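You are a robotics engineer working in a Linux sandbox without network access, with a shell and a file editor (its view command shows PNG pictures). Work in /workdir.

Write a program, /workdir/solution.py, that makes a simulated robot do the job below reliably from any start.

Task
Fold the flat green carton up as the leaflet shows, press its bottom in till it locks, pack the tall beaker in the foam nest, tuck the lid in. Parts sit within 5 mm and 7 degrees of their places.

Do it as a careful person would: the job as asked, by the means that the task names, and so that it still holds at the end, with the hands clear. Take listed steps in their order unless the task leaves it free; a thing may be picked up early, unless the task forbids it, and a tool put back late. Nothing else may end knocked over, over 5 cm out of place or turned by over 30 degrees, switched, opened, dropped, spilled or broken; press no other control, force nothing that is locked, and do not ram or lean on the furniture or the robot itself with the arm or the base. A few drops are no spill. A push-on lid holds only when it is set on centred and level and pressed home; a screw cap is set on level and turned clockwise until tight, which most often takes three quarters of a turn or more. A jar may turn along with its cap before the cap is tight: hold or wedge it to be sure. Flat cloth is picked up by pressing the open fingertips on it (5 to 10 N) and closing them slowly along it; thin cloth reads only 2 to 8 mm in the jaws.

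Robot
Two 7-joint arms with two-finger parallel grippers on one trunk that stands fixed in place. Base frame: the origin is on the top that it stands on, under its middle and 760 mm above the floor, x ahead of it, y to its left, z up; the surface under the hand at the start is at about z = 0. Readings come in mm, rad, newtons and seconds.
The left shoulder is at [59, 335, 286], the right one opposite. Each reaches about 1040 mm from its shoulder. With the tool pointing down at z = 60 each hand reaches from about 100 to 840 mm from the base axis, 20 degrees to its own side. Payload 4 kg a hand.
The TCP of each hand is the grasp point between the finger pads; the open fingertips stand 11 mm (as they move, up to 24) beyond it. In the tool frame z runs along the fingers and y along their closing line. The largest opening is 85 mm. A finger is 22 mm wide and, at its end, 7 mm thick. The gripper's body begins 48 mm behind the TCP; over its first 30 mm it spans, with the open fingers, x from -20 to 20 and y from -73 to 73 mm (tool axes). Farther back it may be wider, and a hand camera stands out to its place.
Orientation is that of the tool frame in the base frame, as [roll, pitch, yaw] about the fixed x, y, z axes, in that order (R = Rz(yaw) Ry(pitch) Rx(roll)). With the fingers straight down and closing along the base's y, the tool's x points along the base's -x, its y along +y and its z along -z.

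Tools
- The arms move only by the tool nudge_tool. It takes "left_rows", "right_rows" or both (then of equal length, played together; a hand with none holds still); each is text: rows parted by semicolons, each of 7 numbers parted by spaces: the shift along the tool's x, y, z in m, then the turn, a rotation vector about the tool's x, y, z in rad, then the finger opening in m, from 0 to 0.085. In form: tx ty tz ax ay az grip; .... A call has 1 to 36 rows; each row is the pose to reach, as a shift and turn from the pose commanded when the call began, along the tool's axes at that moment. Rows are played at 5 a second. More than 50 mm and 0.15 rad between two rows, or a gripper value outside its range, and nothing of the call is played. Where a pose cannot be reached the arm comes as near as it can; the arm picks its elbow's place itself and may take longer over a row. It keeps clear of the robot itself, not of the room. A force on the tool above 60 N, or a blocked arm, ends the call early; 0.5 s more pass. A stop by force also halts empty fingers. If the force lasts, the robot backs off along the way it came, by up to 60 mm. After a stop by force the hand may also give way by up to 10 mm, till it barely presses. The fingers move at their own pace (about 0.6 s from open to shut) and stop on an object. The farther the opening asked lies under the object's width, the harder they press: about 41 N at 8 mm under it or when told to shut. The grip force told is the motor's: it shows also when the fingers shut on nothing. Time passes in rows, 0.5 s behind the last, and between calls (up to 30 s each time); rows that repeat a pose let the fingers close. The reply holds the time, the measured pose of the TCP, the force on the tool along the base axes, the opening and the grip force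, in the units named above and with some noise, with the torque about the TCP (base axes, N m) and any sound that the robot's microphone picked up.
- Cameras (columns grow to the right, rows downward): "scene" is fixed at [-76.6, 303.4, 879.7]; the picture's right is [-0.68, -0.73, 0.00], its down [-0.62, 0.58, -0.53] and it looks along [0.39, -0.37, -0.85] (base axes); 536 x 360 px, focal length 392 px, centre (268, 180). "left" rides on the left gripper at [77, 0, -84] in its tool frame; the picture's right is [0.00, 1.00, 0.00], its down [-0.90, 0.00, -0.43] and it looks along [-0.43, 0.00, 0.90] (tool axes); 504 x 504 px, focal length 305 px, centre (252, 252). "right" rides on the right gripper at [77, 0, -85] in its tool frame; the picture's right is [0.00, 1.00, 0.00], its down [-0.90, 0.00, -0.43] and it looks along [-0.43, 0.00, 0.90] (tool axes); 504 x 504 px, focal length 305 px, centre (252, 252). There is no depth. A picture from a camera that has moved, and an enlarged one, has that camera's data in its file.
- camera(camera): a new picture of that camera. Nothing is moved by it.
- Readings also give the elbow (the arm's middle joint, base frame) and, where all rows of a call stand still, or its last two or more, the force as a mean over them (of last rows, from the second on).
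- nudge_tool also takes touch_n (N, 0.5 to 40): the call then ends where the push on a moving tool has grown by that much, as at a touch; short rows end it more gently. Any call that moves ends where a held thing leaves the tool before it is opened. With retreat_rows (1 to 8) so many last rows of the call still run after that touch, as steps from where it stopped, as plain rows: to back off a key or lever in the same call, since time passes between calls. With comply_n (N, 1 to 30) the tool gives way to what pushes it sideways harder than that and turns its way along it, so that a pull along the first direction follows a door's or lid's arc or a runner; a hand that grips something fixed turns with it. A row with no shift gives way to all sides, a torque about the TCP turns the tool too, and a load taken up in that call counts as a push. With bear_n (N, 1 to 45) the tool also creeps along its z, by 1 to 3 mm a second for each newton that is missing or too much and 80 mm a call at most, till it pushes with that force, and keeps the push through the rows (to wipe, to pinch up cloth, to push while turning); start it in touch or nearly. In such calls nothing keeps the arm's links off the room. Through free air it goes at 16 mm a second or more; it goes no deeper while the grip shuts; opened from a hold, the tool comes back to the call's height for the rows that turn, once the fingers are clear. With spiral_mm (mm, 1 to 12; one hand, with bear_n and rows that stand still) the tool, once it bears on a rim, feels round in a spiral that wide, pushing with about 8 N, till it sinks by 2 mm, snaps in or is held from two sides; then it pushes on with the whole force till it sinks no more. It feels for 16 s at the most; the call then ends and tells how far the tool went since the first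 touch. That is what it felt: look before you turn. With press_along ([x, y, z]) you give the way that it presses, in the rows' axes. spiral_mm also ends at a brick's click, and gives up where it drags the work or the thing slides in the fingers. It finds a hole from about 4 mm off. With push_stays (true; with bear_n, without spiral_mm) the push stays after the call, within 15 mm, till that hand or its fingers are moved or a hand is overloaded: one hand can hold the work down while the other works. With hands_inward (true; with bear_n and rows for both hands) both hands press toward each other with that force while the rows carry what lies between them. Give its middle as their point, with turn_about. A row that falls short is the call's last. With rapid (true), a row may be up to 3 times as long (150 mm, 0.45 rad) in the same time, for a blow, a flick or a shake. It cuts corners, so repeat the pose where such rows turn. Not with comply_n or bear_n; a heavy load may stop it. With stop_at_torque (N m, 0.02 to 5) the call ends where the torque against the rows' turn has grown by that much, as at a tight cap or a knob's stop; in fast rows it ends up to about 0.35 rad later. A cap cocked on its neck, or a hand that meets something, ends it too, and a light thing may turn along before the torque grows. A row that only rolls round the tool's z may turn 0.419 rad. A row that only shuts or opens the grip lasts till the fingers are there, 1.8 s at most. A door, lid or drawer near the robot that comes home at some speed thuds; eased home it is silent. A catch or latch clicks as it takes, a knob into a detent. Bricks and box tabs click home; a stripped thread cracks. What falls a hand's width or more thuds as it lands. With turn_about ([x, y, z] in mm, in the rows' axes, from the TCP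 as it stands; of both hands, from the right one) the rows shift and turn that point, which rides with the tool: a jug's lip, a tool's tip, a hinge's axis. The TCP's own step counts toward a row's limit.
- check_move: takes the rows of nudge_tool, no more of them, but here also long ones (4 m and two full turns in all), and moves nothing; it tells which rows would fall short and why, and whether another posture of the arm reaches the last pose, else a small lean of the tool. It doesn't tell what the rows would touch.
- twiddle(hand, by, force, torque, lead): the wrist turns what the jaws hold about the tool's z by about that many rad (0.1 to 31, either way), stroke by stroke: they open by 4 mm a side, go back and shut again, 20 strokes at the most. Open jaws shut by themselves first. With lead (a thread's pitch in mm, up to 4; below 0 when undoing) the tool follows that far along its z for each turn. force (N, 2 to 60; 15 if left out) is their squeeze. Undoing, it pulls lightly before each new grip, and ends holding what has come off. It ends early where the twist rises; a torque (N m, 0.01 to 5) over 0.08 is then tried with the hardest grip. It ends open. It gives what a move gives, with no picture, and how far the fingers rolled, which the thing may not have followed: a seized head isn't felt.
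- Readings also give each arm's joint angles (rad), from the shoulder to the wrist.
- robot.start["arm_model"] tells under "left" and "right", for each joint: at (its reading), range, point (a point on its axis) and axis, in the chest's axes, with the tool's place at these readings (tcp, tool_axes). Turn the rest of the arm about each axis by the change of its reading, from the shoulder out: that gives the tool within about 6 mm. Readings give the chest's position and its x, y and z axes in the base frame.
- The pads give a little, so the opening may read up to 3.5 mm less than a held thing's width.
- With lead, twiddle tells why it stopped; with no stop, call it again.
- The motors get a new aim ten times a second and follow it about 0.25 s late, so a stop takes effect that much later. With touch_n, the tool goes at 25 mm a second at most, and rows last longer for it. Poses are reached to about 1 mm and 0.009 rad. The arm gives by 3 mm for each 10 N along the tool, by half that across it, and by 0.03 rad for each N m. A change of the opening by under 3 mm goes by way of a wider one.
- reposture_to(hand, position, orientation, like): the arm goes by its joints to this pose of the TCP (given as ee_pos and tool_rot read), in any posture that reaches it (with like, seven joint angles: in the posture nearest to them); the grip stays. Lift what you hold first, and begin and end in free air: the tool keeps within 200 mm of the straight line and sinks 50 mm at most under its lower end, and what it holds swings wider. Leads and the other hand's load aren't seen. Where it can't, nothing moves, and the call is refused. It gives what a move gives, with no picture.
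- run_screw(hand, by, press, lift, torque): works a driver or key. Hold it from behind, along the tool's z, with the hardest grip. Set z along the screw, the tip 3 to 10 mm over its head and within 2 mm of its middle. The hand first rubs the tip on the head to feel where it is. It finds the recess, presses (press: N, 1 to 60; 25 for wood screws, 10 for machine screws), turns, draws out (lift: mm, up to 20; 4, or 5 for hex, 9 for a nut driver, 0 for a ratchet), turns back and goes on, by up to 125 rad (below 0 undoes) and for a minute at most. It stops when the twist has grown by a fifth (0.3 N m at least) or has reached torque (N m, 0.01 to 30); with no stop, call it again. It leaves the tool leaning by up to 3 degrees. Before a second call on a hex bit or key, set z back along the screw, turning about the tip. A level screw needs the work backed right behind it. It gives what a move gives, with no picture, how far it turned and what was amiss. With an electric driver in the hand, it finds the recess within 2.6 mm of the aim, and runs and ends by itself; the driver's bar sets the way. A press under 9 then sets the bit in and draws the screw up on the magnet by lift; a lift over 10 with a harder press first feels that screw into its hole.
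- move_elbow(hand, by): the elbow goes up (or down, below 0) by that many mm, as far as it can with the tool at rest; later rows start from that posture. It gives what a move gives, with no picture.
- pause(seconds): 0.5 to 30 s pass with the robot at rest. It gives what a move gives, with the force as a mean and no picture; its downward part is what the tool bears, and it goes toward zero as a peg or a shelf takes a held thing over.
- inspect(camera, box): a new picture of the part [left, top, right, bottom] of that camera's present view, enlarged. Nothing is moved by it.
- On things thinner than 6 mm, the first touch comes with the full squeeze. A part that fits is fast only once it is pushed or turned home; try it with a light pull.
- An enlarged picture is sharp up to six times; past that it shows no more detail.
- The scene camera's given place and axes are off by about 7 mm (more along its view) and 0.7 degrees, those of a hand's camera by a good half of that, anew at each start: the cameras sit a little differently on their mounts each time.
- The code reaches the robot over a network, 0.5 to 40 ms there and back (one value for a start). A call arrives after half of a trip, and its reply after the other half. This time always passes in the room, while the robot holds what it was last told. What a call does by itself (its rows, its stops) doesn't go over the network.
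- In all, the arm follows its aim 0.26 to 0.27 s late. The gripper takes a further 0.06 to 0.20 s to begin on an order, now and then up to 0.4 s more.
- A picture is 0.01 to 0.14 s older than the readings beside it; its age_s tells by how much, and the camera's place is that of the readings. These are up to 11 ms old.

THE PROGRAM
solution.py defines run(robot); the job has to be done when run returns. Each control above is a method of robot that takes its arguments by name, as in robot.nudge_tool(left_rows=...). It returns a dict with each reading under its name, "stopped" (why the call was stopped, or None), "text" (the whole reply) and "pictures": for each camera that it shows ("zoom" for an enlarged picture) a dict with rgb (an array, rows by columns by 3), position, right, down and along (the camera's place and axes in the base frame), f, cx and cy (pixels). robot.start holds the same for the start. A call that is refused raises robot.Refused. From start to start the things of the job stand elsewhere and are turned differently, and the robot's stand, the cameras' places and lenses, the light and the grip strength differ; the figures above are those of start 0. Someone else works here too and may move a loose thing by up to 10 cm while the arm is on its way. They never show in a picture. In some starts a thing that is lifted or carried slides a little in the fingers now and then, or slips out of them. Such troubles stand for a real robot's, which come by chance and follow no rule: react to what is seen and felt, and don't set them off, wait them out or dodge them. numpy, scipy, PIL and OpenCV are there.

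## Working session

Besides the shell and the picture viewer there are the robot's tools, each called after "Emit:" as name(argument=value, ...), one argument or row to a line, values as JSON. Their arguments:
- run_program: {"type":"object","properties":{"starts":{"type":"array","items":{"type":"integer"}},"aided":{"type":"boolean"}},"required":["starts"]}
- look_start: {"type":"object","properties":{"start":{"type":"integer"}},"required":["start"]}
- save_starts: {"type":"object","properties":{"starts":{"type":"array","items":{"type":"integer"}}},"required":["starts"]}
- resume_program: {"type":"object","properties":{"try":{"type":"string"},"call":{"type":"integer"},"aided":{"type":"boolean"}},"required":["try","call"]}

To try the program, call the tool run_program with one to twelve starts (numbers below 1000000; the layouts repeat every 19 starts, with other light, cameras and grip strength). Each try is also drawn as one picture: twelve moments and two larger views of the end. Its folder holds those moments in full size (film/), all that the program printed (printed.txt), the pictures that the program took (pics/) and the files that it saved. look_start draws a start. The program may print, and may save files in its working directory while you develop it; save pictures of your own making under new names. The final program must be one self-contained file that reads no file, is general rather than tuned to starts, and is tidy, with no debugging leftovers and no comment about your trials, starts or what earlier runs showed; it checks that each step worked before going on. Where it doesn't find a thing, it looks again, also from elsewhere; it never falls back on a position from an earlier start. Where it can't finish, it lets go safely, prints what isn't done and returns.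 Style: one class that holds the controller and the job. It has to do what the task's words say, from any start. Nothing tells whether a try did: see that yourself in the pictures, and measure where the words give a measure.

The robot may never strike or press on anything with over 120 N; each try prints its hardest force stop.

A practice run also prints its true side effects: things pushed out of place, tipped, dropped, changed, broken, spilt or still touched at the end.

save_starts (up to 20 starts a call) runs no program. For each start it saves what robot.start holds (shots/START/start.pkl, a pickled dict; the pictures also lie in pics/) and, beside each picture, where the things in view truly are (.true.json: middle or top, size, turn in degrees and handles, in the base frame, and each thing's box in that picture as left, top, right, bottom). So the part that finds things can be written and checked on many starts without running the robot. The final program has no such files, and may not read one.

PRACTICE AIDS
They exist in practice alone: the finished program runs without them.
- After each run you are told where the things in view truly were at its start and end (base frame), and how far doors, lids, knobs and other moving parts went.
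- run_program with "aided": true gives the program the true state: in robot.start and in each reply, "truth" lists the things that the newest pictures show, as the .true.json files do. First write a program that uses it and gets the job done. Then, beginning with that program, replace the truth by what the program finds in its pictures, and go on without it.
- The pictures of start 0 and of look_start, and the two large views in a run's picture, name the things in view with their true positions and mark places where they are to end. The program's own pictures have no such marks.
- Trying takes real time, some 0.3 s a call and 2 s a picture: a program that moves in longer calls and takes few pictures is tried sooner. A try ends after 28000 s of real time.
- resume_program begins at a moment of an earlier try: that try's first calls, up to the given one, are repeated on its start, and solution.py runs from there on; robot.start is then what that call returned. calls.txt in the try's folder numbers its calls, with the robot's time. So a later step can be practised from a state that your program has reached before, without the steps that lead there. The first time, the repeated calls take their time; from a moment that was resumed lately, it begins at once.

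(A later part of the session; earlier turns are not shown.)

```bash
cd /workdir; cat src/00_head.py src/10_motion.py
```

```text
"""Folds the green carton, locks its bottom, packs nest and beaker and tucks the lid in.

Lengths are in mm and angles in degrees. A pose is a 4 x 4 matrix in the robot's base frame.
The carton's frame lies in the middle of its printed front wall: x runs across that wall,
y towards the lid and z out of the carton.
"""
import itertools
from types import SimpleNamespace

import cv2
import numpy as np
from scipy.optimize import least_squares
from scipy.spatial.transform import Rotation

X, Y, Z = np.eye(3)
HANDS = ('left', 'right')


def sin(angle):
    return np.sin(np.radians(angle))


def cos(angle):
    return np.cos(np.radians(angle))


def unit(vectors):
    vectors = np.asarray(vectors, float)
    return vectors / (np.linalg.norm(vectors, axis=-1, keepdims=True) + 1e-12)


def heading(vector):
    return np.degrees(np.arctan2(vector[1], vector[0]))


def angle_between(a, b):
    return np.degrees(np.arccos(np.clip(unit(a) @ unit(b), -1, 1)))


def shift(*offset):
    pose = np.eye(4)
    pose[:3, 3] = np.hstack(offset)
    return pose


def spin(vector):
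    """The turn by a rotation vector given in degrees."""
    pose = np.eye(4)
    pose[:3, :3] = cv2.Rodrigues(np.radians(np.asarray(vector, float)))[0]
    return pose


def turn_of(pose):
    """The rotation vector of a pose, in degrees."""
    return np.degrees(Rotation.from_matrix(pose[:3, :3]).as_rotvec())


def aimed(z, y):
    """The turn whose z axis is z and whose y axis is nearest to y."""
    z = unit(z)
    y = unit(y - z * np.dot(y, z))
    pose = np.eye(4)
    pose[:3, :3] = np.column_stack([np.cross(y, z), y, z])
    return pose


def downward(yaw):
    """Fingers straight down, the hand's camera on the side that this heading points to."""
    return spin(Z * yaw) @ aimed(-Z, -Y)


def placed(position, pose):
    pose = pose.copy()
    pose[:3, 3] = position
    return pose


def inverse(pose):
    return np.linalg.inv(pose)


def carried(pose, points):
    return np.asarray(points, float) @ pose[:3, :3].T + pose[:3, 3]


def tip_reach(opening):
    """How far the fingertips stand beyond the TCP at an opening."""
    return 11 + 57 * (np.cos(np.arcsin(opening / 114 - 0.1045)) - 0.766)


def project(view, points):
    """Pixels (as array indices) of points given in the base frame."""
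    local = (points - view.pose[:3, 3]) @ view.pose[:3, :3]
    return local[..., :2] / np.maximum(local[..., 2:], 1) * view.focal + view.centre


def rays(view, pixels):
    flat = (np.asarray(pixels, float) - view.centre) / view.focal
    return np.concatenate([flat, np.ones(flat.shape[:-1] + (1,))], -1) @ view.pose[:3, :3].T


def sample(image, pixels):
    """Bilinear look-up, zero outside of the image."""
    pixels = np.float32(np.atleast_2d(pixels))
    grid = pixels if pixels.ndim == 3 else pixels[None]
    values = cv2.remap(image, grid, None, cv2.INTER_LINEAR)
    return values if pixels.ndim == 3 else values[0]


def inside(polygon, points):
    """Which points lie in a polygon."""
    x, y = points[..., :1], points[..., 1:2]
    (x0, y0), (x1, y1) = polygon.T, np.roll(polygon, 1, 0).T
    return (((y0 > y) != (y1 > y)) & (x < x0 + (y - y0) * (x1 - x0) / (y1 - y0 + 1e-9))).sum(-1) % 2 == 1


def edge_normals(pixels, along, outward):
    """Unit normals of edges through pixels and along, pointing to the side of outward."""
    normals = unit(along - pixels)[:, ::-1] * [1, -1]
    return normals * np.sign(((outward - pixels) * normals).sum(1, keepdims=True))


def find_edges(image, pixels, normals, reach):
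    """Offset along each normal at which the image drops most steeply, and the size of that drop."""
    steps = np.arange(-reach - 2, reach + 2.1, 0.5)
    line = pixels[:, None] + normals[:, None] * steps[:, None]
    along = (normals[:, ::-1] * [1.5, -1.5])[:, None]
    profile = sum(sample(image, line + side * along) for side in (-1, 0, 1)) / 3
    drop = profile[:, :-6] - profile[:, 6:]
    middle = steps[3:-3]
    best = 1 + (drop * (1 - 0.4 * (middle / (reach + 1)) ** 2))[:, 1:-1].argmax(1)
    slope = profile[:, :-1] - profile[:, 1:]
    near = best[:, None] + np.arange(6)
    weight = np.maximum(np.take_along_axis(slope, near, 1), 0) ** 2 + 1e-12
    offset = (weight * (steps[near] + 0.25)).sum(1) / weight.sum(1)
    return offset, drop[np.arange(len(best)), best]


class Setback(Exception):
    """A step did not work; the job looks at what there is and carries on from there."""


class Packer:
    """Controller and job."""

    MOUNT = shift(76.8, 0, -84.6) @ aimed([-0.4298, 0, 0.9029], np.array([-0.9029, 0, -0.4298]))
    CRUISE = 300
    PARK = {'left': shift(480, 420, 400) @ downward(20), 'right': shift(380, -400, 400) @ downward(-20)}
    AIR = shift(418, -45, 415) @ spin(Z * 175)
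    HULL = np.array([[0, 0, -20, 14], [0, 0, -65, 36], [0, 0, -120, 42], [0, 0, -190, 50], [0, 0, -260, 55],
                     [0, 0, -320, 60], [80, 0, -95, 26]], float)
    TABLE = np.stack(np.meshgrid(np.arange(40, 640, 5.), np.arange(-400, 640, 5.), 0, indexing='ij'), -1)[:, :, 0]
    FOOTPRINT = np.array([(-152, 178), (-42, 178), (-42, 103), (55, 103), (55, -126), (-126, -126), (-152, -110)], float)

    def __init__(self, robot):
        self.robot = robot
        self.reading = robot.start
        self.arms = robot.start['arm_model']
        self.chest = np.array(robot.start['chest position'], float)
        self.aim = {hand: self.measured(hand) for hand in HANDS}
        self.grip = {hand: 85.0 for hand in HANDS}
        self.correction = {hand: np.eye(4) for hand in HANDS}
        self.table_colour = {}
        self.carton = self.nest = self.beaker = self.free = None
        self.done = []

    # ------------------------------------------------------------------ readings and rows

    def measured(self, hand):
        pose = shift(self.reading[hand + '_ee_pos'])
        pose[:3, :3] = Rotation.from_euler('xyz', self.reading[hand + '_tool_rot']).as_matrix()
        return pose

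    def joints(self, hand):
        return np.array(self.reading[hand + '_joint angles'], float)

    def opening(self, hand):
        return self.reading[hand + '_opening']

    def force(self, hand):
        return np.array(self.reading.get(hand + '_mean force', self.reading[hand + '_wrist_force']), float)

    def settle(self, seconds=0.5):
        """Lets the arms come to rest and takes where they are as what they were told."""
        self.reading = self.robot.pause(seconds=seconds)
        for hand in HANDS:
            if np.linalg.norm(self.force(hand)) < 3:
                self.aim[hand] = self.measured(hand)

    @staticmethod
    def between(start, goal, speed, turn):
        """Evenly spaced poses from start (left out) to goal, at most speed mm and turn degrees apart."""
        way, vector = goal[:3, 3] - start[:3, 3], turn_of(inverse(start) @ goal)
        count = max(1, int(np.ceil(max(np.linalg.norm(way) / speed, np.linalg.norm(vector) / turn) - 1e-6)))
        return [shift(way * part) @ start @ spin(vector * part) for part in np.arange(1, count + 1) / count]

    def rows(self, hand, steps, speed, turn):
        """A step is a pose, an opening or a pair of both."""
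        pose, grip, rows = self.aim[hand], self.grip[hand], []
        for step in steps:
            goal, grip = step if isinstance(step, tuple) else (pose, step) if np.isscalar(step) else (step, grip)
            rows += [(stop, grip) for stop in self.between(pose, goal, speed, turn)]
            pose = goal
        return rows

    def play(self, steps, speed=45, turn=8.2, **options):
        """Moves the hands through their steps together. Returns why that was stopped, or None."""
        rows = {hand: self.rows(hand, own, speed, turn) for hand, own in steps.items()}
        count = max(map(len, rows.values()))
        rows = {hand: own + own[-1:] * (count - len(own)) for hand, own in rows.items()}
        while count:
            changes = {hand: [inverse(self.aim[hand]) @ pose for pose, _ in own[:36]] for hand, own in rows.items()}
            size = min(next((k for k, change in enumerate(own) if np.trace(change) < 0.12), len(own))
                       for own in changes.values())
            texts = {hand + '_rows': '; '.join(
                ' '.join('%.5f' % value for value in (*change[:3, 3] / 1000, *np.radians(turn_of(change)), grip / 1000))
                for change, (_, grip) in zip(changes[hand][:size], own)) for hand, own in rows.items()}
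            self.reading = self.robot.nudge_tool(**texts, **options)
            for hand, own in rows.items():
                self.aim[hand], self.grip[hand] = own[size - 1]
                del own[:size]
            count -= size
            why = self.reading['stopped']
            if not why and any(np.linalg.norm((self.measured(h) - self.aim[h])[:3, 3]) > 15 for h in rows):
                why = 'a row fell short'
            if why:
                self.reading = self.robot.pause(seconds=0.5)
                for hand in rows:
                    self.aim[hand] = self.measured(hand)
                    if self.reading[hand + '_finger_force'] < 3:
                        self.grip[hand] = float(np.clip(self.opening(hand), 0, 85))
                return why
        return None

    def move(self, hand, *steps, **options):
        """A move that is meant to run to its end."""
        why = self.play({hand: steps}, **options)
        if why:
            raise Setback('the %s hand was stopped: %s' % (hand, why))

    def feel(self, hand, *steps, limit, speed=5, **options):
        """A slow move that ends at a touch of limit newtons. Tells whether there was one."""
        why = self.play({hand: steps}, speed=speed, touch_n=limit, **options)
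        if why and 'force' not in why:
            raise Setback('the %s hand was stopped: %s' % (hand, why))
        return bool(why)

    def arrive(self, hand, pose, **options):
        """Goes to a pose and takes out what is left of the error there."""
        self.move(hand, pose, pose, **options)
        self.settle()
        self.move(hand, pose)

    # ------------------------------------------------------------------ planning

    def chain(self, hand, joints):
        """The tool's pose and the joints' points and axes."""
        arm, pose, points, axes = self.arms[hand], shift(self.chest), [], []
        for axis, point, zero, angle in zip(arm['axis'], arm['point'], arm['at'], joints):
            points.append(pose[:3, :3] @ point + pose[:3, 3])
            axes.append(pose[:3, :3] @ axis)
            link = spin(np.multiply(axis, np.degrees(angle - zero)))
            link[:3, 3] = point - link[:3, :3] @ point
            pose = pose @ link
        tool = shift(arm['tcp'])
        tool[:3, :3] = np.transpose(arm['tool_axes'])
        return pose @ tool, np.array(points), np.array(axes)

    def joint_step(self, hand, joints, goal, rise=0.0):
        """The least change of the joints towards a pose, raising the elbow too, and the error before it."""
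        tool, points, axes = self.chain(hand, joints)
        error = np.r_[(goal - tool)[:3, 3] / 300, np.radians(turn_of(goal @ inverse(tool)))]
        jacobian = np.vstack([np.cross(axes, tool[:3, 3] - points).T / 300, axes.T])
        solver = jacobian.T @ np.linalg.inv(jacobian @ jacobian.T + 1e-3 * np.eye(6))
        lift = np.r_[np.cross(axes[:3], points[3] - points[:3])[:, 2] / 300 * rise, np.zeros(4)]
        step = solver @ error + lift - solver @ jacobian @ lift
        return step * min(1, 0.4 / (abs(step).max() + 1e-9)), np.linalg.norm(error) * 300

    def margin(self, hand, joints):
        """How far the joints are from their limits, and the elbow from straight, in radians."""
        low, high = np.transpose(self.arms[hand]['range'])
        return min((np.minimum(joints - low, high - joints) * [1, 1, 1, 2.5, 1, 2, 0.5]).min(), joints[3] - 0.3)

    def posture(self, hand, pose):
        """Joints that reach a pose with the elbow up, and their margin (below 0 if none do)."""
        wrist = carried(pose, -309 * Z) - self.shoulder(hand)
        joints = np.array([np.radians(heading(wrist)) * (-1 if hand == 'left' else 1), 0.5, 0, 1.6, 0, 1.2, 0])
        for count in range(36):
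            step, error = self.joint_step(hand, joints, pose, rise=0.6 * (count < 30))
            joints = (joints + step + np.pi) % (2 * np.pi) - np.pi
        return joints, self.margin(hand, joints) - error / 20

    def shoulder(self, hand):
        return self.chest + self.arms[hand]['point'][1]

    def follow(self, hand, joints, poses):
        """The joints after these poses, as the controller would move them, and the least margin on the way."""
        worst = np.inf
        for pose in poses:
            for _ in range(3):
                step, error = self.joint_step(hand, joints, pose)
                joints = joints + step
            worst = min(worst, self.margin(hand, joints) - error / 50)
        return joints, worst

    def raise_elbow(self, hand):
        """Turns the elbow back to the top if it has swung out."""
        _, points, _ = self.chain(hand, self.joints(hand))
        line = unit(points[5] - points[1])
        out, top = (way - line * (way @ line) for way in (points[3] - points[1], Z))
        if angle_between(out, top) > 12:
            self.reading = self.robot.move_elbow(hand=hand, by=300)

    def lifted(self, hand, pose, height):
        """A pose raised to a height, or as near to that as the arm's length allows."""
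        wrist = carried(pose, -309 * Z) - self.shoulder(hand)
        spare = np.sqrt(max(0, 670 ** 2 - wrist[:2] @ wrist[:2])) - wrist[2]
        return shift(Z * max(0, min(height - pose[2, 3], spare))) @ pose

    def route(self, hand, goal, height, lead):
        """Poses up to a height, across and down to the goal, rolling the way that the wrist can go.

        All but the roll is done within the first part of the way across that lead tells."""
        start = self.aim[hand]
        first, last = self.lifted(hand, start, height), self.lifted(hand, goal, height)
        way, change = (last - first)[:3, 3], inverse(first) @ last
        swing = unit(np.cross(Z, change[:3, 2])) * angle_between(Z, change[:3, 2])
        roll = turn_of(spin(-swing) @ change)[2]
        rise = self.between(start, first, 44, 8) if first[2, 3] > start[2, 3] else []
        descent = self.between(last, goal, 35, 8) if last[2, 3] > goal[2, 3] else []
        best = (-0.03, None)
        for twist in sorted((roll - 360, roll, roll + 360), key=abs):
            count = int(max(np.linalg.norm(way) / 44 / lead, np.hypot(twist, np.linalg.norm(swing) / lead) / 7.5)) + 1
            poses = rise + [shift(way * min(1, part / lead)) @ first @ spin(swing * min(1, part / lead))
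                            @ spin(Z * twist * part) for part in np.arange(1, count + 1) / count] + descent
            best = max(best, (self.follow(hand, self.joints(hand), poses)[1], poses), key=lambda route: route[0])
            if best[0] > 0.06:
                break
        return best[1], first, last

    def travel(self, hand, goal, grip=None, height=CRUISE, lead=1.0):
        """Takes a hand to a pose through the free air above the work."""
        poses, first, last = self.route(hand, goal, height, lead)
        if poses is None:
            self.move(hand, first)
            self.raise_elbow(hand)
            poses, first, last = self.route(hand, goal, height, lead)
        if poses is None:
            self.reading = self.robot.reposture_to(
                hand=hand, position=last[:3, 3].tolist(),
                orientation=Rotation.from_matrix(last[:3, :3]).as_euler('xyz').tolist(),
                like=np.clip(self.posture(hand, last)[0], -3.04, 3.04).tolist())
            self.settle()
            poses = [last, goal]
        self.move(hand, *poses[:-1], (poses[-1], self.grip[hand] if grip is None else grip), turn=8.5)
        self.raise_elbow(hand)

    def clearance(self, pose, opening, ignore=()):
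        """The least gap between a hand at this pose and the table, the room and the things of the job."""
        knuckles = [[0, side * (opening / 3 + 24), -50, 20] for side in (-1, 1)]
        hull = np.vstack([self.HULL, knuckles])
        points, radii = carried(pose, hull[:, :3]), hull[:, 3]
        x, y, z = points.T
        gaps = [z, 570 - y, np.maximum(0.9 * (470 + 0.45 * z - x), z - 285), np.hypot(x, y) - 50]
        for name, (centre, radius, top) in self.obstacles().items():
            if name not in ignore:
                aside = np.hypot(x - centre[0], y - centre[1]) - radius
                gaps.append(np.where((aside > 0) & (z > top), np.hypot(aside, z - top), np.maximum(aside, z - top)))
        return (np.array(gaps) - radii).min()

    def obstacles(self):
        """Upright cylinders round the things of the job: middle, radius and top."""
        found = {}
        if self.nest is not None:
            found['nest'] = (self.nest[:3, 3], 62, self.nest[2, 3] + 26)
        if self.beaker is not None:
            found['beaker'] = (self.beaker[:3, 3], 30, self.beaker[2, 3] + 46)
        if self.carton is not None and self.carton.pose[2, 1] > 0.9:
            found['box'] = (carried(self.carton.pose, -49.5 * Z), 68, 165)
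            found['lid'] = (carried(self.carton.pose, -99 * Z), 40, 240)
        return found

    def choose(self, hand, options, opening, ignore=()):
        """Of (cost, pose, data) the cheapest that the arm reaches, with gaps and joint margins counted in."""
        rated = sorted(((cost + 2 * max(0, 25 - self.clearance(pose, opening, ignore)), pose, data)
                        for cost, pose, data in options if self.in_reach(hand, pose)), key=lambda option: option[0])
        best = None
        for cost, pose, data in rated:
            if best and cost > best[0]:
                break
            margin = self.posture(hand, pose)[1]
            cost += 500 * max(0, 0.22 - margin)
            if margin > 0.02 and (best is None or cost < best[0]):
                best = (cost, pose, data)
        if best is None:
            raise Setback('the %s arm finds no way to reach there' % hand)
        return best[1:]

    def in_reach(self, hand, pose):
        return 280 < np.linalg.norm(carried(pose, -309 * Z) - self.shoulder(hand)) < 715

    def viewpoint(self, target, along, right, distance, above=14):
        """The tool's pose that shows the target so many degrees above the picture's middle."""
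        along = unit(along)
        camera = shift(target - along * distance) @ aimed(along, np.cross(along, right)) @ spin(-above * X)
        return camera @ inverse(self.MOUNT)
```

```bash
cd /workdir; cat src/30_job.py src/40_run.py
```

```text
    # ------------------------------------------------------------------ the flat carton

    def survey(self):
        """Looks over the table with both hands from four sides each."""
        targets, views = {'left': (360, 270, 0), 'right': (350, -80, 0)}, []
        outward = {'left': 1, 'right': -1}
        wound = {hand: -outward[hand] * np.sign(self.joints(hand)[6]) for hand in HANDS}
        for yaw, ahead, aside, distance in ((115, 0, 0, 385), (70, 18, 0, 340), (25, 0, 0, 400), (-20, 0, 15, 350)):
            self.play({hand: [(shift(targets[hand]) @ spin([-aside * outward[hand], ahead, 0]) @ shift(Z * distance)
                               @ downward(heading(targets[hand] - self.shoulder(hand)) + yaw * wound[hand]), 85)]
                       for hand in HANDS})
            for hand in HANDS:
                self.raise_elbow(hand)
            self.reading = self.robot.pause(seconds=0.5)
            views += [self.look(hand) for hand in HANDS]
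        for hand, own in zip(HANDS, (views[::2], views[1::2])):
            self.balance(own)
            self.calibrate([self.develop(view) for view in own])
        self.find_things([self.develop(view) for view in views])
        self.free = self.free_table(views)
        self.travel('right', self.PARK['right'])

    @staticmethod
    def leg_grip(pose, side, tilt):
        """The hand on the edges of the notched flap's inner leg, its fingertips just over the table."""
        spot = carried(pose, (-40.2, -119.5 + 0.2 * max(0, tilt), 0))
        return (shift(spot[:2], 1.4 + 11 * sin(abs(tilt))) @ spin(Z * heading(pose[:3, 0])) @ spin(X * tilt)
                @ aimed(-Z, side * X) @ shift(-24 * Z))

    def plan_pick(self, ways):
        """The grip on the flat carton and which of these ways it should be slid before."""
        pose, options = self.carton.pose, []
        rim = carried(pose, [np.r_[a + (b - a) * part, 0] for a, b in zip(self.FOOTPRINT, np.roll(self.FOOTPRINT, 1, 0))
                             for part in (0, 1 / 3, 2 / 3)])
        for way in ways:
            length = np.linalg.norm(way)
            swept = self.room(self.free, rim + np.linspace(0, 1, 9)[:, None, None] * way)
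            crowding = np.maximum(0, np.minimum(swept[0], 12) - swept).max(0).sum()
            for side, tilt in itertools.product((1, -1), (0, -8, 8, -15, 15, -22, 22)):
                cost = 30 * (length > 0) + 0.3 * length + 5 * crowding + 0.1 * tilt ** 2 + 15 * (side < 0)
                options.append((cost, shift(way) @ self.leg_grip(pose, side, tilt), (way, side, tilt)))
        return self.choose('left', options, 48)[1]

    def slide_carton(self, way):
        """Slides the flat carton with two fingertips pressed on it."""
        pose, options = self.carton.pose, []
        for spot, yaw, lean in itertools.product(((-45, 0), (-100, 0), (-100, 70), (0, 0)), range(0, 360, 45),
                                                 (0, 12, 24)):
            middle = carried(pose, (*spot, 0)) * [1, 1, 0]
            tool = shift(middle) @ downward(yaw) @ spin(Y * lean) @ shift(-tip_reach(60) * Z)
            if self.in_reach('left', shift(way) @ tool):
                options.append((lean + 0.3 * np.hypot(spot[0] + 45, spot[1]), tool, None))
        tool, _ = self.choose('left', options, 60)
        self.travel('left', shift(Z * 25) @ tool, 60, height=200)
        if not self.feel('left', shift(-2 * Z) @ tool, limit=4, speed=3):
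            raise Setback('the fingertips did not meet the carton')
        self.move('left', shift(way) @ self.aim['left'], speed=10, bear_n=5,
                  press_along=(-tool[2, :3]).tolist())
        self.settle()
        self.move('left', shift(Z * 120) @ self.aim['left'])
        self.carton.pose = shift(way) @ pose

    def inspect_flat(self):
        """Looks at the flat carton from above and measures where it lies."""
        middle = carried(self.carton.pose, (-45, 0, 0))
        options = [(abs(lean) + 0.1 * angle_between(downward(yaw)[:3, 0], self.aim['left'][:3, 0]),
                    self.viewpoint(middle, spin(Y * lean)[:3, :3] @ -Z, downward(yaw)[:3, 1], 380), None)
                   for yaw in range(0, 360, 45) for lean in (0, 15, 30)]
        self.travel('left', self.choose('left', options, 85)[0], 85, height=200)
        self.see_carton([self.look('left')], 'lying')

    def pick_carton(self):
        ways = [np.array([x, y, 0.]) for x in range(-90, 240, 15) for y in range(-90, 91, 30)]
        for attempt in range(4):
            way, side, tilt = self.plan_pick(ways if attempt < 3 else [np.zeros(3)])
            if not way.any():
                break
            self.slide_carton(way)
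            self.inspect_flat()
        self.travel('left', shift(Z * 70) @ self.leg_grip(self.carton.pose, side, tilt), 48, height=200)
        self.settle()
        self.see_carton([self.look('left')], 'lying')
        grip = self.leg_grip(self.carton.pose, side, tilt)
        self.arrive('left', shift(Z * 14) @ grip, speed=20)
        if self.feel('left', shift(Z * 0.5) @ grip, limit=5):
            raise Setback('the fingers met something over the table')
        self.move('left', 15, 15, 15)
        if not 21 < self.opening('left') < 29:
            raise Setback('the fingers did not get the flap')
        held = inverse(self.carton.pose) @ self.aim['left']
        self.move('left', shift(Z * 60) @ self.aim['left'], speed=15)
        self.move('left', self.lifted('left', grip, 415), speed=35)
        goal = self.AIR @ shift(-60 * Y) @ spin(21 * X) @ shift(60 * Y) @ held
        self.raise_elbow('left')
        self.travel('left', placed((390, 110, 420), self.AIR @ held), lead=0.4)
        self.move('left', goal, turn=5)
        self.carton.pose = self.AIR.copy()
        self.carton.angles.update(tube=11, notched=21)

    # ------------------------------------------------------------------ the tube and its bottom

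    def entry(self, across, depth, level, pitch, opening, yaw=0):
        """The right hand with the tip of its lower pad so deep in the tube's open end."""
        return (self.carton.pose @ shift(across, 60 - depth, level) @ spin(Z * yaw) @ spin(X * pitch)
                @ aimed(-Y, Z) @ shift(0, opening / 2, -tip_reach(opening)), opening)

    def open_tube(self):
        """The right hand pushes a finger under the front wall and along it, which squares the tube, and grips."""
        self.travel('right', *self.entry(-30, -85, 90, 16, 70), height=480)
        self.settle()
        views = [self.look('right')]
        self.move('right', self.entry(-30, -70, 25, 16, 70), speed=25)
        self.settle()
        self.see_carton(views + [self.look('right')], 'held')
        self.move('right', self.entry(-30, -30, 10, 20, 24), speed=20)
        self.arrive('right', self.entry(-30, -10, -2, 20, 24)[0], speed=10)
        self.move('right', self.entry(-30, 8, -6, 20, 24), speed=5)
        self.note('in')
        self.move('right', self.entry(-30, 14, -4, 10, 12), self.entry(-30, 20, -2.5, 0, 5), speed=5, turn=3)
        self.note('level')
        self.move('right', self.entry(-30, 60, -2.5, 0, 5), self.entry(30, 60, -2.5, 0, 5), speed=7)
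        self.note('30')
        self.move('right', self.entry(41, 60, -2.5, 0, 5, self.YAW), speed=3, turn=1.5)
        self.move('right', 0, 0, 0)
        self.note('shut')
        self.move('left', 44, 44)
        self.move('left', shift(0, 55, 35) @ self.aim['left'], speed=20)
        self.carton.angles.update(tube=87, notched=8)

    def poke(self, across, out, level):
        """The left hand's shut fingers pointing at the bottom, their tip so far out of it."""
        return self.carton.pose @ shift(across, -60 - out - 23.5, level) @ aimed(Y, X)

    def check_bottom(self):
        self.move('left', (self.poke(0, 115, -70), 0), speed=30)
        self.settle()
        self.see_carton([self.look('left')], 'held')

    def fold_notched(self):
        arc = [self.poke(0, 32 * cos(angle), 11 - 32 * sin(angle)) for angle in range(0, 136, 15)]
        self.move('left', self.poke(0, 115, 22), self.poke(0, 40, 22), speed=30)
        self.move('left', *arc, arc[-1], arc[-1])
        self.note('notched')
        self.move('left', self.poke(0, 0, -40), self.poke(0, 80, -40), speed=20)

    def fold_hook(self, side):
        arc = [self.poke(side * (59.5 - 32 * sin(angle) - 14 * np.clip(angle / 60 - 1, 0, 1)), 32 * cos(angle), -76)
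               for angle in range(0, 166, 15)]
        self.move('left', self.poke(side * 72, 78, -76), self.poke(side * 72, 32, -76), speed=25)
        self.move('left', *arc, arc[-1], arc[-1], speed=8)
        self.note('hook')
        self.move('left', arc[-3], arc[-5], self.poke(0, 0, -76), self.poke(0, 78, -76), speed=20)

    def press_tongue(self):
        arc = [self.poke(0, 48 * cos(angle), 48 * sin(angle) - 108) for angle in range(0, 91, 10)]
        self.move('left', self.poke(0, 85, -118), self.poke(0, 48, -118), speed=25)
        self.move('left', *arc[:4], speed=4)
        self.note('t30')
        self.move('left', *arc[4:], speed=8)
        self.feel('left', self.poke(0, -13, -60), limit=12, speed=3)
        self.note('t')
        self.move('left', self.poke(0, 40, -60), speed=15)

    def fold_bottom(self):
        self.travel('left', self.poke(0, 130, 0), 0)
        self.check_bottom()
        self.fold_notched()
        self.check_bottom()
        for side in (1, -1):
            self.fold_hook(side)
        self.check_bottom()
        self.press_tongue()
        self.check_bottom()

    def stand_box(self):
        """Sets the box down on bare table, its front to the left."""
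        held = inverse(self.carton.pose) @ self.aim['right']
        spots = np.array([(x, y, 0) for x in (350, 365, 385, 400) for y in range(40, 290, 6)], float)
        room = np.minimum(self.room(self.free, spots), 105)
        for thing in (self.nest, self.beaker):
            room = np.minimum(room, np.linalg.norm((spots - thing[:3, 3])[:, :2], axis=1) - 75)
        options = [(0.05 * abs(spot - [385, 210, 0]).sum() - gap, shift(spot + [0, 49.5, 80]) @ aimed(Y, Z) @ held, spot)
                   for spot, gap in zip(spots, room)]
        spot = self.choose('right', options, 0)[1]
        box = shift(spot + [0, 49.5, 60.5]) @ aimed(Y, Z)
        self.travel('left', shift(Y * (spot[1] - 200)) @ self.PARK['left'], 85, height=400)
        self.travel('right', placed((350, 20, 390), box @ held), lead=0.35)
        self.travel('right', shift(Z * 18) @ box @ held, height=330)
        self.settle()
        self.feel('right', shift(-5 * Z) @ box @ held, limit=2, speed=3)
        self.note('down')
        self.move('right', 12, 12)
        self.move('right', shift(10, 0, 0) @ self.aim['right'], shift(20, 0, 130) @ self.aim['right'], speed=15)
        self.travel('right', self.PARK['right'], 85, height=380)
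        self.carton.pose = box
        self.carton.angles.update(tube=90)

    # ------------------------------------------------------------------ packing

    def box(self, across, front, up, turn=None):
        """A pose over the standing box, from the middle of its rim. The fingers point down and close front to back."""
        return self.carton.pose @ shift(across, 60.5 + up, front - 49.5) @ (aimed(-Y, -Z) if turn is None else turn)

    def inspect_box(self):
        """Looks into the standing box from its front."""
        pose = self.carton.pose
        self.travel('left', self.viewpoint(self.box(0, 0, 0)[:3, 3], pose[:3, :3] @ [0, -1, -0.5],
                                           downward(heading(pose[:3, 2]))[:3, 1], 300), 85)
        self.settle()
        view = self.look('left')
        self.see_carton([view], 'standing')
        return view

    def flare_dust_flaps(self):
        turn = aimed(-Y, -X)
        self.move('left', (self.box(0, 10, 120, turn), 70), self.box(0, 10, 5, turn), speed=25)
        self.move('left', 85, 85, self.box(0, 10, 130, turn), speed=25)

    def nest_grip(self, side, roll, lean):
        return self.nest @ shift(0, side * 37.2, 8) @ spin(Y * lean) @ aimed(-Z, -Y * side * roll) @ shift(-23 * Z)

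    def pack_nest(self):
        self.inspect_box()
        self.flare_dust_flaps()
        options = [(abs(way[2]) * 2, self.nest_grip(*way), way)
                   for way in itertools.product((1, -1), (1,), (0, -10, 10, -20, 20, -30, 30))]
        grip, way = self.choose('left', options, 42, ignore=('nest',))
        self.travel('left', shift(Z * 110) @ grip, 42)
        self.settle()
        self.see_nest([self.look('left')])
        grip = self.nest_grip(*way)
        self.arrive('left', shift(Z * 30) @ grip, speed=25)
        if self.feel('left', grip, limit=5):
            raise Setback('a finger landed on the nest')
        self.move('left', 8, 8, 8)
        if not 11 < self.opening('left') < 20:
            raise Setback('the fingers did not get the nest')
        held = inverse(self.aim['left']) @ self.nest @ spin(Z * (90 - 90 * way[0]))
        self.move('left', shift(Z * 40) @ self.aim['left'], speed=15)

        def over(front, up, tilt):
            return self.box(0, front, up, spin(X * tilt) @ aimed(Y, Z)) @ inverse(held)

        self.travel('left', over(45, 110, 0), height=330)
        self.settle()
        view = self.look('left')
        self.see_carton([view], 'standing')
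        self.nest = self.aim['left'] @ held
        self.see_nest([view], held=True)
        held = inverse(self.aim['left']) @ self.nest
        self.move('left', over(7, 75, -5), speed=15)
        self.arrive('left', over(7, 40, -5), speed=10)
        for steps in ((over(7, 27, -5), over(-1, 26, -5)), (over(-1, 15, 0), over(0, -8, 0))):
            stopped = self.feel('left', *steps, limit=4)
            self.note('nest %s' % stopped)
        self.move('left', 40, 40, 40)
        self.move('left', shift(Z * 120) @ self.aim['left'], speed=25)
        self.nest = self.box(0, 0, -92.5, aimed(Y, Z))
        self.see_nest([self.inspect_box()], packed=True)

    def beaker_grip(self, yaw):
        return shift(self.beaker[:2, 3], self.beaker[2, 3] + 43) @ downward(yaw)

    def tipped_grip(self, slant, roll):
        """Across the tipped beaker, the tool so many degrees from its axis."""
        axis = self.beaker[:3, 2]
        across = unit(np.cross(axis, Z + 1e-3 * X))
        return (shift(carried(self.beaker, 10 * Z)) @ spin(across * slant) @ aimed(-axis, across * roll)
                @ shift(-10 * Z))

    def stand_beaker(self):
        """Takes a beaker that is tipped, or too far off for the left hand, and stands it on a free spot."""
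        hand = HANDS[int(self.beaker[1, 3] < -20)]
        self.travel(HANDS[hand == 'left'], self.PARK[HANDS[hand == 'left']], 85)
        options = [(abs(slant - 45) + 15 * (roll < 0), self.tipped_grip(slant, roll), (slant, roll))
                   for slant in (30, 40, 50, 60) for roll in (1, -1)]
        grip, way = self.choose(hand, options, 85, ignore=('beaker',))
        self.travel(hand, grip @ shift(-110 * Z), 85)
        self.settle()
        self.see_beaker([self.look(hand)])
        grip = self.tipped_grip(*way)
        self.arrive(hand, grip @ shift(-55 * Z), speed=20)
        if self.feel(hand, grip, limit=5):
            raise Setback('a finger met something beside the beaker')
        self.move(hand, 48, 48, 48)
        if not 53 < self.opening(hand) < 60:
            raise Setback('the fingers did not get the beaker')
        self.note('tipped beaker')
        held = inverse(self.beaker) @ self.aim[hand]
        self.move(hand, shift(Z * 20) @ self.aim[hand] @ shift(-20 * Z), speed=10)
        spots = self.TABLE[30:76:3, 30:140:3].reshape(-1, 3)
        room = np.minimum(self.room(self.free, spots), np.linalg.norm((spots - self.box(0, 0, 0)[:3, 3])[:, :2], axis=1) - 130)
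        costs = -2 * np.minimum(room, 50) + 0.05 * np.linalg.norm(spots - [300, 0, 0], axis=1)
        options = [(costs[k], shift(spots[k] + 54 * Z) @ spin(Z * yaw) @ held, None)
                   for k in np.argsort(costs)[:40] for yaw in range(0, 360, 30)
                   if self.in_reach('left', shift(spots[k] + 100 * Z) @ downward(0))]
        place, _ = self.choose(hand, options, 85, ignore=('beaker',))
        self.travel(hand, shift(Z * 25) @ place, height=260)
        self.settle()
        self.feel(hand, shift(-16 * Z) @ place, limit=3, speed=3)
        self.beaker = self.aim[hand] @ inverse(held)
        self.note('stood beaker')
        self.move(hand, 85, 85, 85)
        self.move(hand, self.aim[hand] @ shift(-75 * Z), speed=20)
        self.settle()
        self.see_beaker([self.look(hand)])
        if hand == 'right':
            self.travel(hand, self.PARK[hand])

    def pack_beaker(self):
        if self.beaker[2, 2] < cos(8) or not self.in_reach('left', shift(Z * 150) @ self.beaker_grip(0)):
            self.stand_beaker()
        options = [(0.05 * angle_between(downward(yaw)[:3, 0], Y), self.beaker_grip(yaw), yaw) for yaw in range(0, 360, 30)]
        grip, yaw = self.choose('left', options, 80, ignore=('beaker',))
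        self.travel('left', shift(Z * 110) @ grip, 80)
        self.settle()
        self.see_beaker([self.look('left')])
        grip = self.beaker_grip(yaw)
        self.arrive('left', shift(Z * 25) @ grip, speed=25)
        if self.feel('left', grip, limit=4):
            raise Setback('a finger landed on the beaker')
        self.move('left', 48, 48, 48)
        if not 53 < self.opening('left') < 60:
            raise Setback('the fingers did not get the beaker')
        held = inverse(self.aim['left']) @ self.beaker
        self.move('left', shift(Z * 30) @ self.aim['left'], speed=15)
        turn = downward(heading(self.carton.pose[:3, 2]) - 30)
        self.travel('left', placed(self.box(0, 25, 150)[:3, 3], turn), height=330)
        self.settle()
        view = self.look('left')
        self.see_carton([view], 'standing')
        self.beaker = self.aim['left'] @ held
        self.see_beaker([view], held=True)
        foot = carried(inverse(self.aim['left']) @ self.beaker, -46 * Z)

        def over(height):
            return placed((*self.box(0, 0, 0)[:2, 3], height), turn) @ shift(-foot)

        self.move('left', over(170), over(75), speed=20)
        self.arrive('left', over(62), speed=10)
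        stopped = self.feel('left', over(17), limit=5)
        self.note('beaker %s' % stopped)
        self.move('left', 66, 66, 66)
        self.move('left', shift(Z * 140) @ self.aim['left'], speed=20)
        self.beaker = shift(self.box(0, 0, 0)[:2, 3], 61)
        self.see_beaker([self.inspect_box()], packed=True)

    # ------------------------------------------------------------------ the lid

    def at_crease(self, lid, tool, out, opening, aside=0):
        """Fingertips so far from the tuck's crease; lid and tool rise by these angles from the box's front."""
        def towards(angle):
            return Z * cos(angle) + Y * sin(angle)

        spot = towards(lid) * 98 + towards(tool) * (out + tip_reach(opening)) + towards(tool + 90) * aside
        return self.box(0, -49.5, 0, shift(spot) @ aimed(-towards(tool), towards(tool + 90))), opening

    def crease_tuck(self):
        lid = 90 - self.carton.angles['lid']
        self.travel('left', *self.at_crease(lid, lid, 45, 40))
        self.move('left', self.at_crease(lid, lid, 7, 40), speed=10)
        self.move('left', 0, 0, 0)
        self.note('pinch')
        arc = [self.at_crease(lid + (145 - lid) * part, lid + (15 - lid) * part, 7, 0) for part in np.linspace(0, 1, 12)]
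        self.move('left', *arc, arc[-1], arc[-1], speed=15)
        self.note('bent')
        self.move('left', self.at_crease(145, 15, 7, 10), self.at_crease(145, 15, 30, 10), speed=8)
        self.move('left', self.at_crease(125, 60, 90, 24), speed=20)
        self.inspect_box()
        lid = 90 - self.carton.angles['lid']
        self.travel('left', *self.at_crease(lid, lid, 35, 24, -8))
        for out, opening, back in ((10, 24, 3), (2, 24, 3), (-4, 24, 3), (-9, 22, 2), (-14, 18, 2), (-20, 12, 1), (-22, 0, 0)):
            self.move('left', *[self.at_crease(lid, lid, out, opening, back - opening / 2)] * 2, speed=6)
            self.note(str(out))
        self.move('left', 0, 0, 0, 0)
        self.note('sq')
        self.move('left', *[self.at_crease(lid, lid, -22, 46, -18)] * 2, self.at_crease(lid, lid, 45, 46, -18), speed=15)

    def fold_dust_flap(self, side):
        turn = aimed(-Y, -X)
        arc = [self.box(side * (60.5 - 30 * sin(angle) - 14 * np.clip(angle / 40 - 1.5, 0, 1)), 15,
                        30 * cos(angle) + 23.5, turn) for angle in (0, 20, 40, 60, 80, 95, 108, 108)]
        self.move('left', (self.box(side * 82, 15, 100, turn), 0), self.box(side * 82, 15, 54, turn), speed=25)
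        self.move('left', *arc, speed=12)
        self.move('left', self.box(side * 15, 15, 100, turn), speed=25)

    def close_lid(self):
        self.inspect_box()
        for side in (1, -1):
            self.fold_dust_flap(side)
        self.inspect_box()
        lid = 90 - self.carton.angles['lid']

        def push(angle):
            return self.box(0, 75 * cos(angle) - 49.5 - 7 - 14 * sin(angle) ** 2, 75 * sin(angle) + 24.5)

        behind = push(lid + 12)
        self.travel('left', shift(Z * 70) @ behind, 0, height=290)
        self.move('left', *(push(angle) for angle in np.arange(lid + 12, 15, -10)), speed=15)
        self.note('lid')
        stopped = self.feel('left', push(10), push(-1), limit=6, speed=3)
        self.note('shut %s' % stopped)
        self.move('left', shift(Z * 80) @ self.aim['left'], speed=20)
        self.inspect_box()

    STEPS = ('survey', 'pick_carton', 'open_tube', 'fold_bottom', 'stand_box', 'pack_nest', 'pack_beaker',
             'crease_tuck', 'close_lid')
    YAW = 0

    def note(self, tag):
        pass
```

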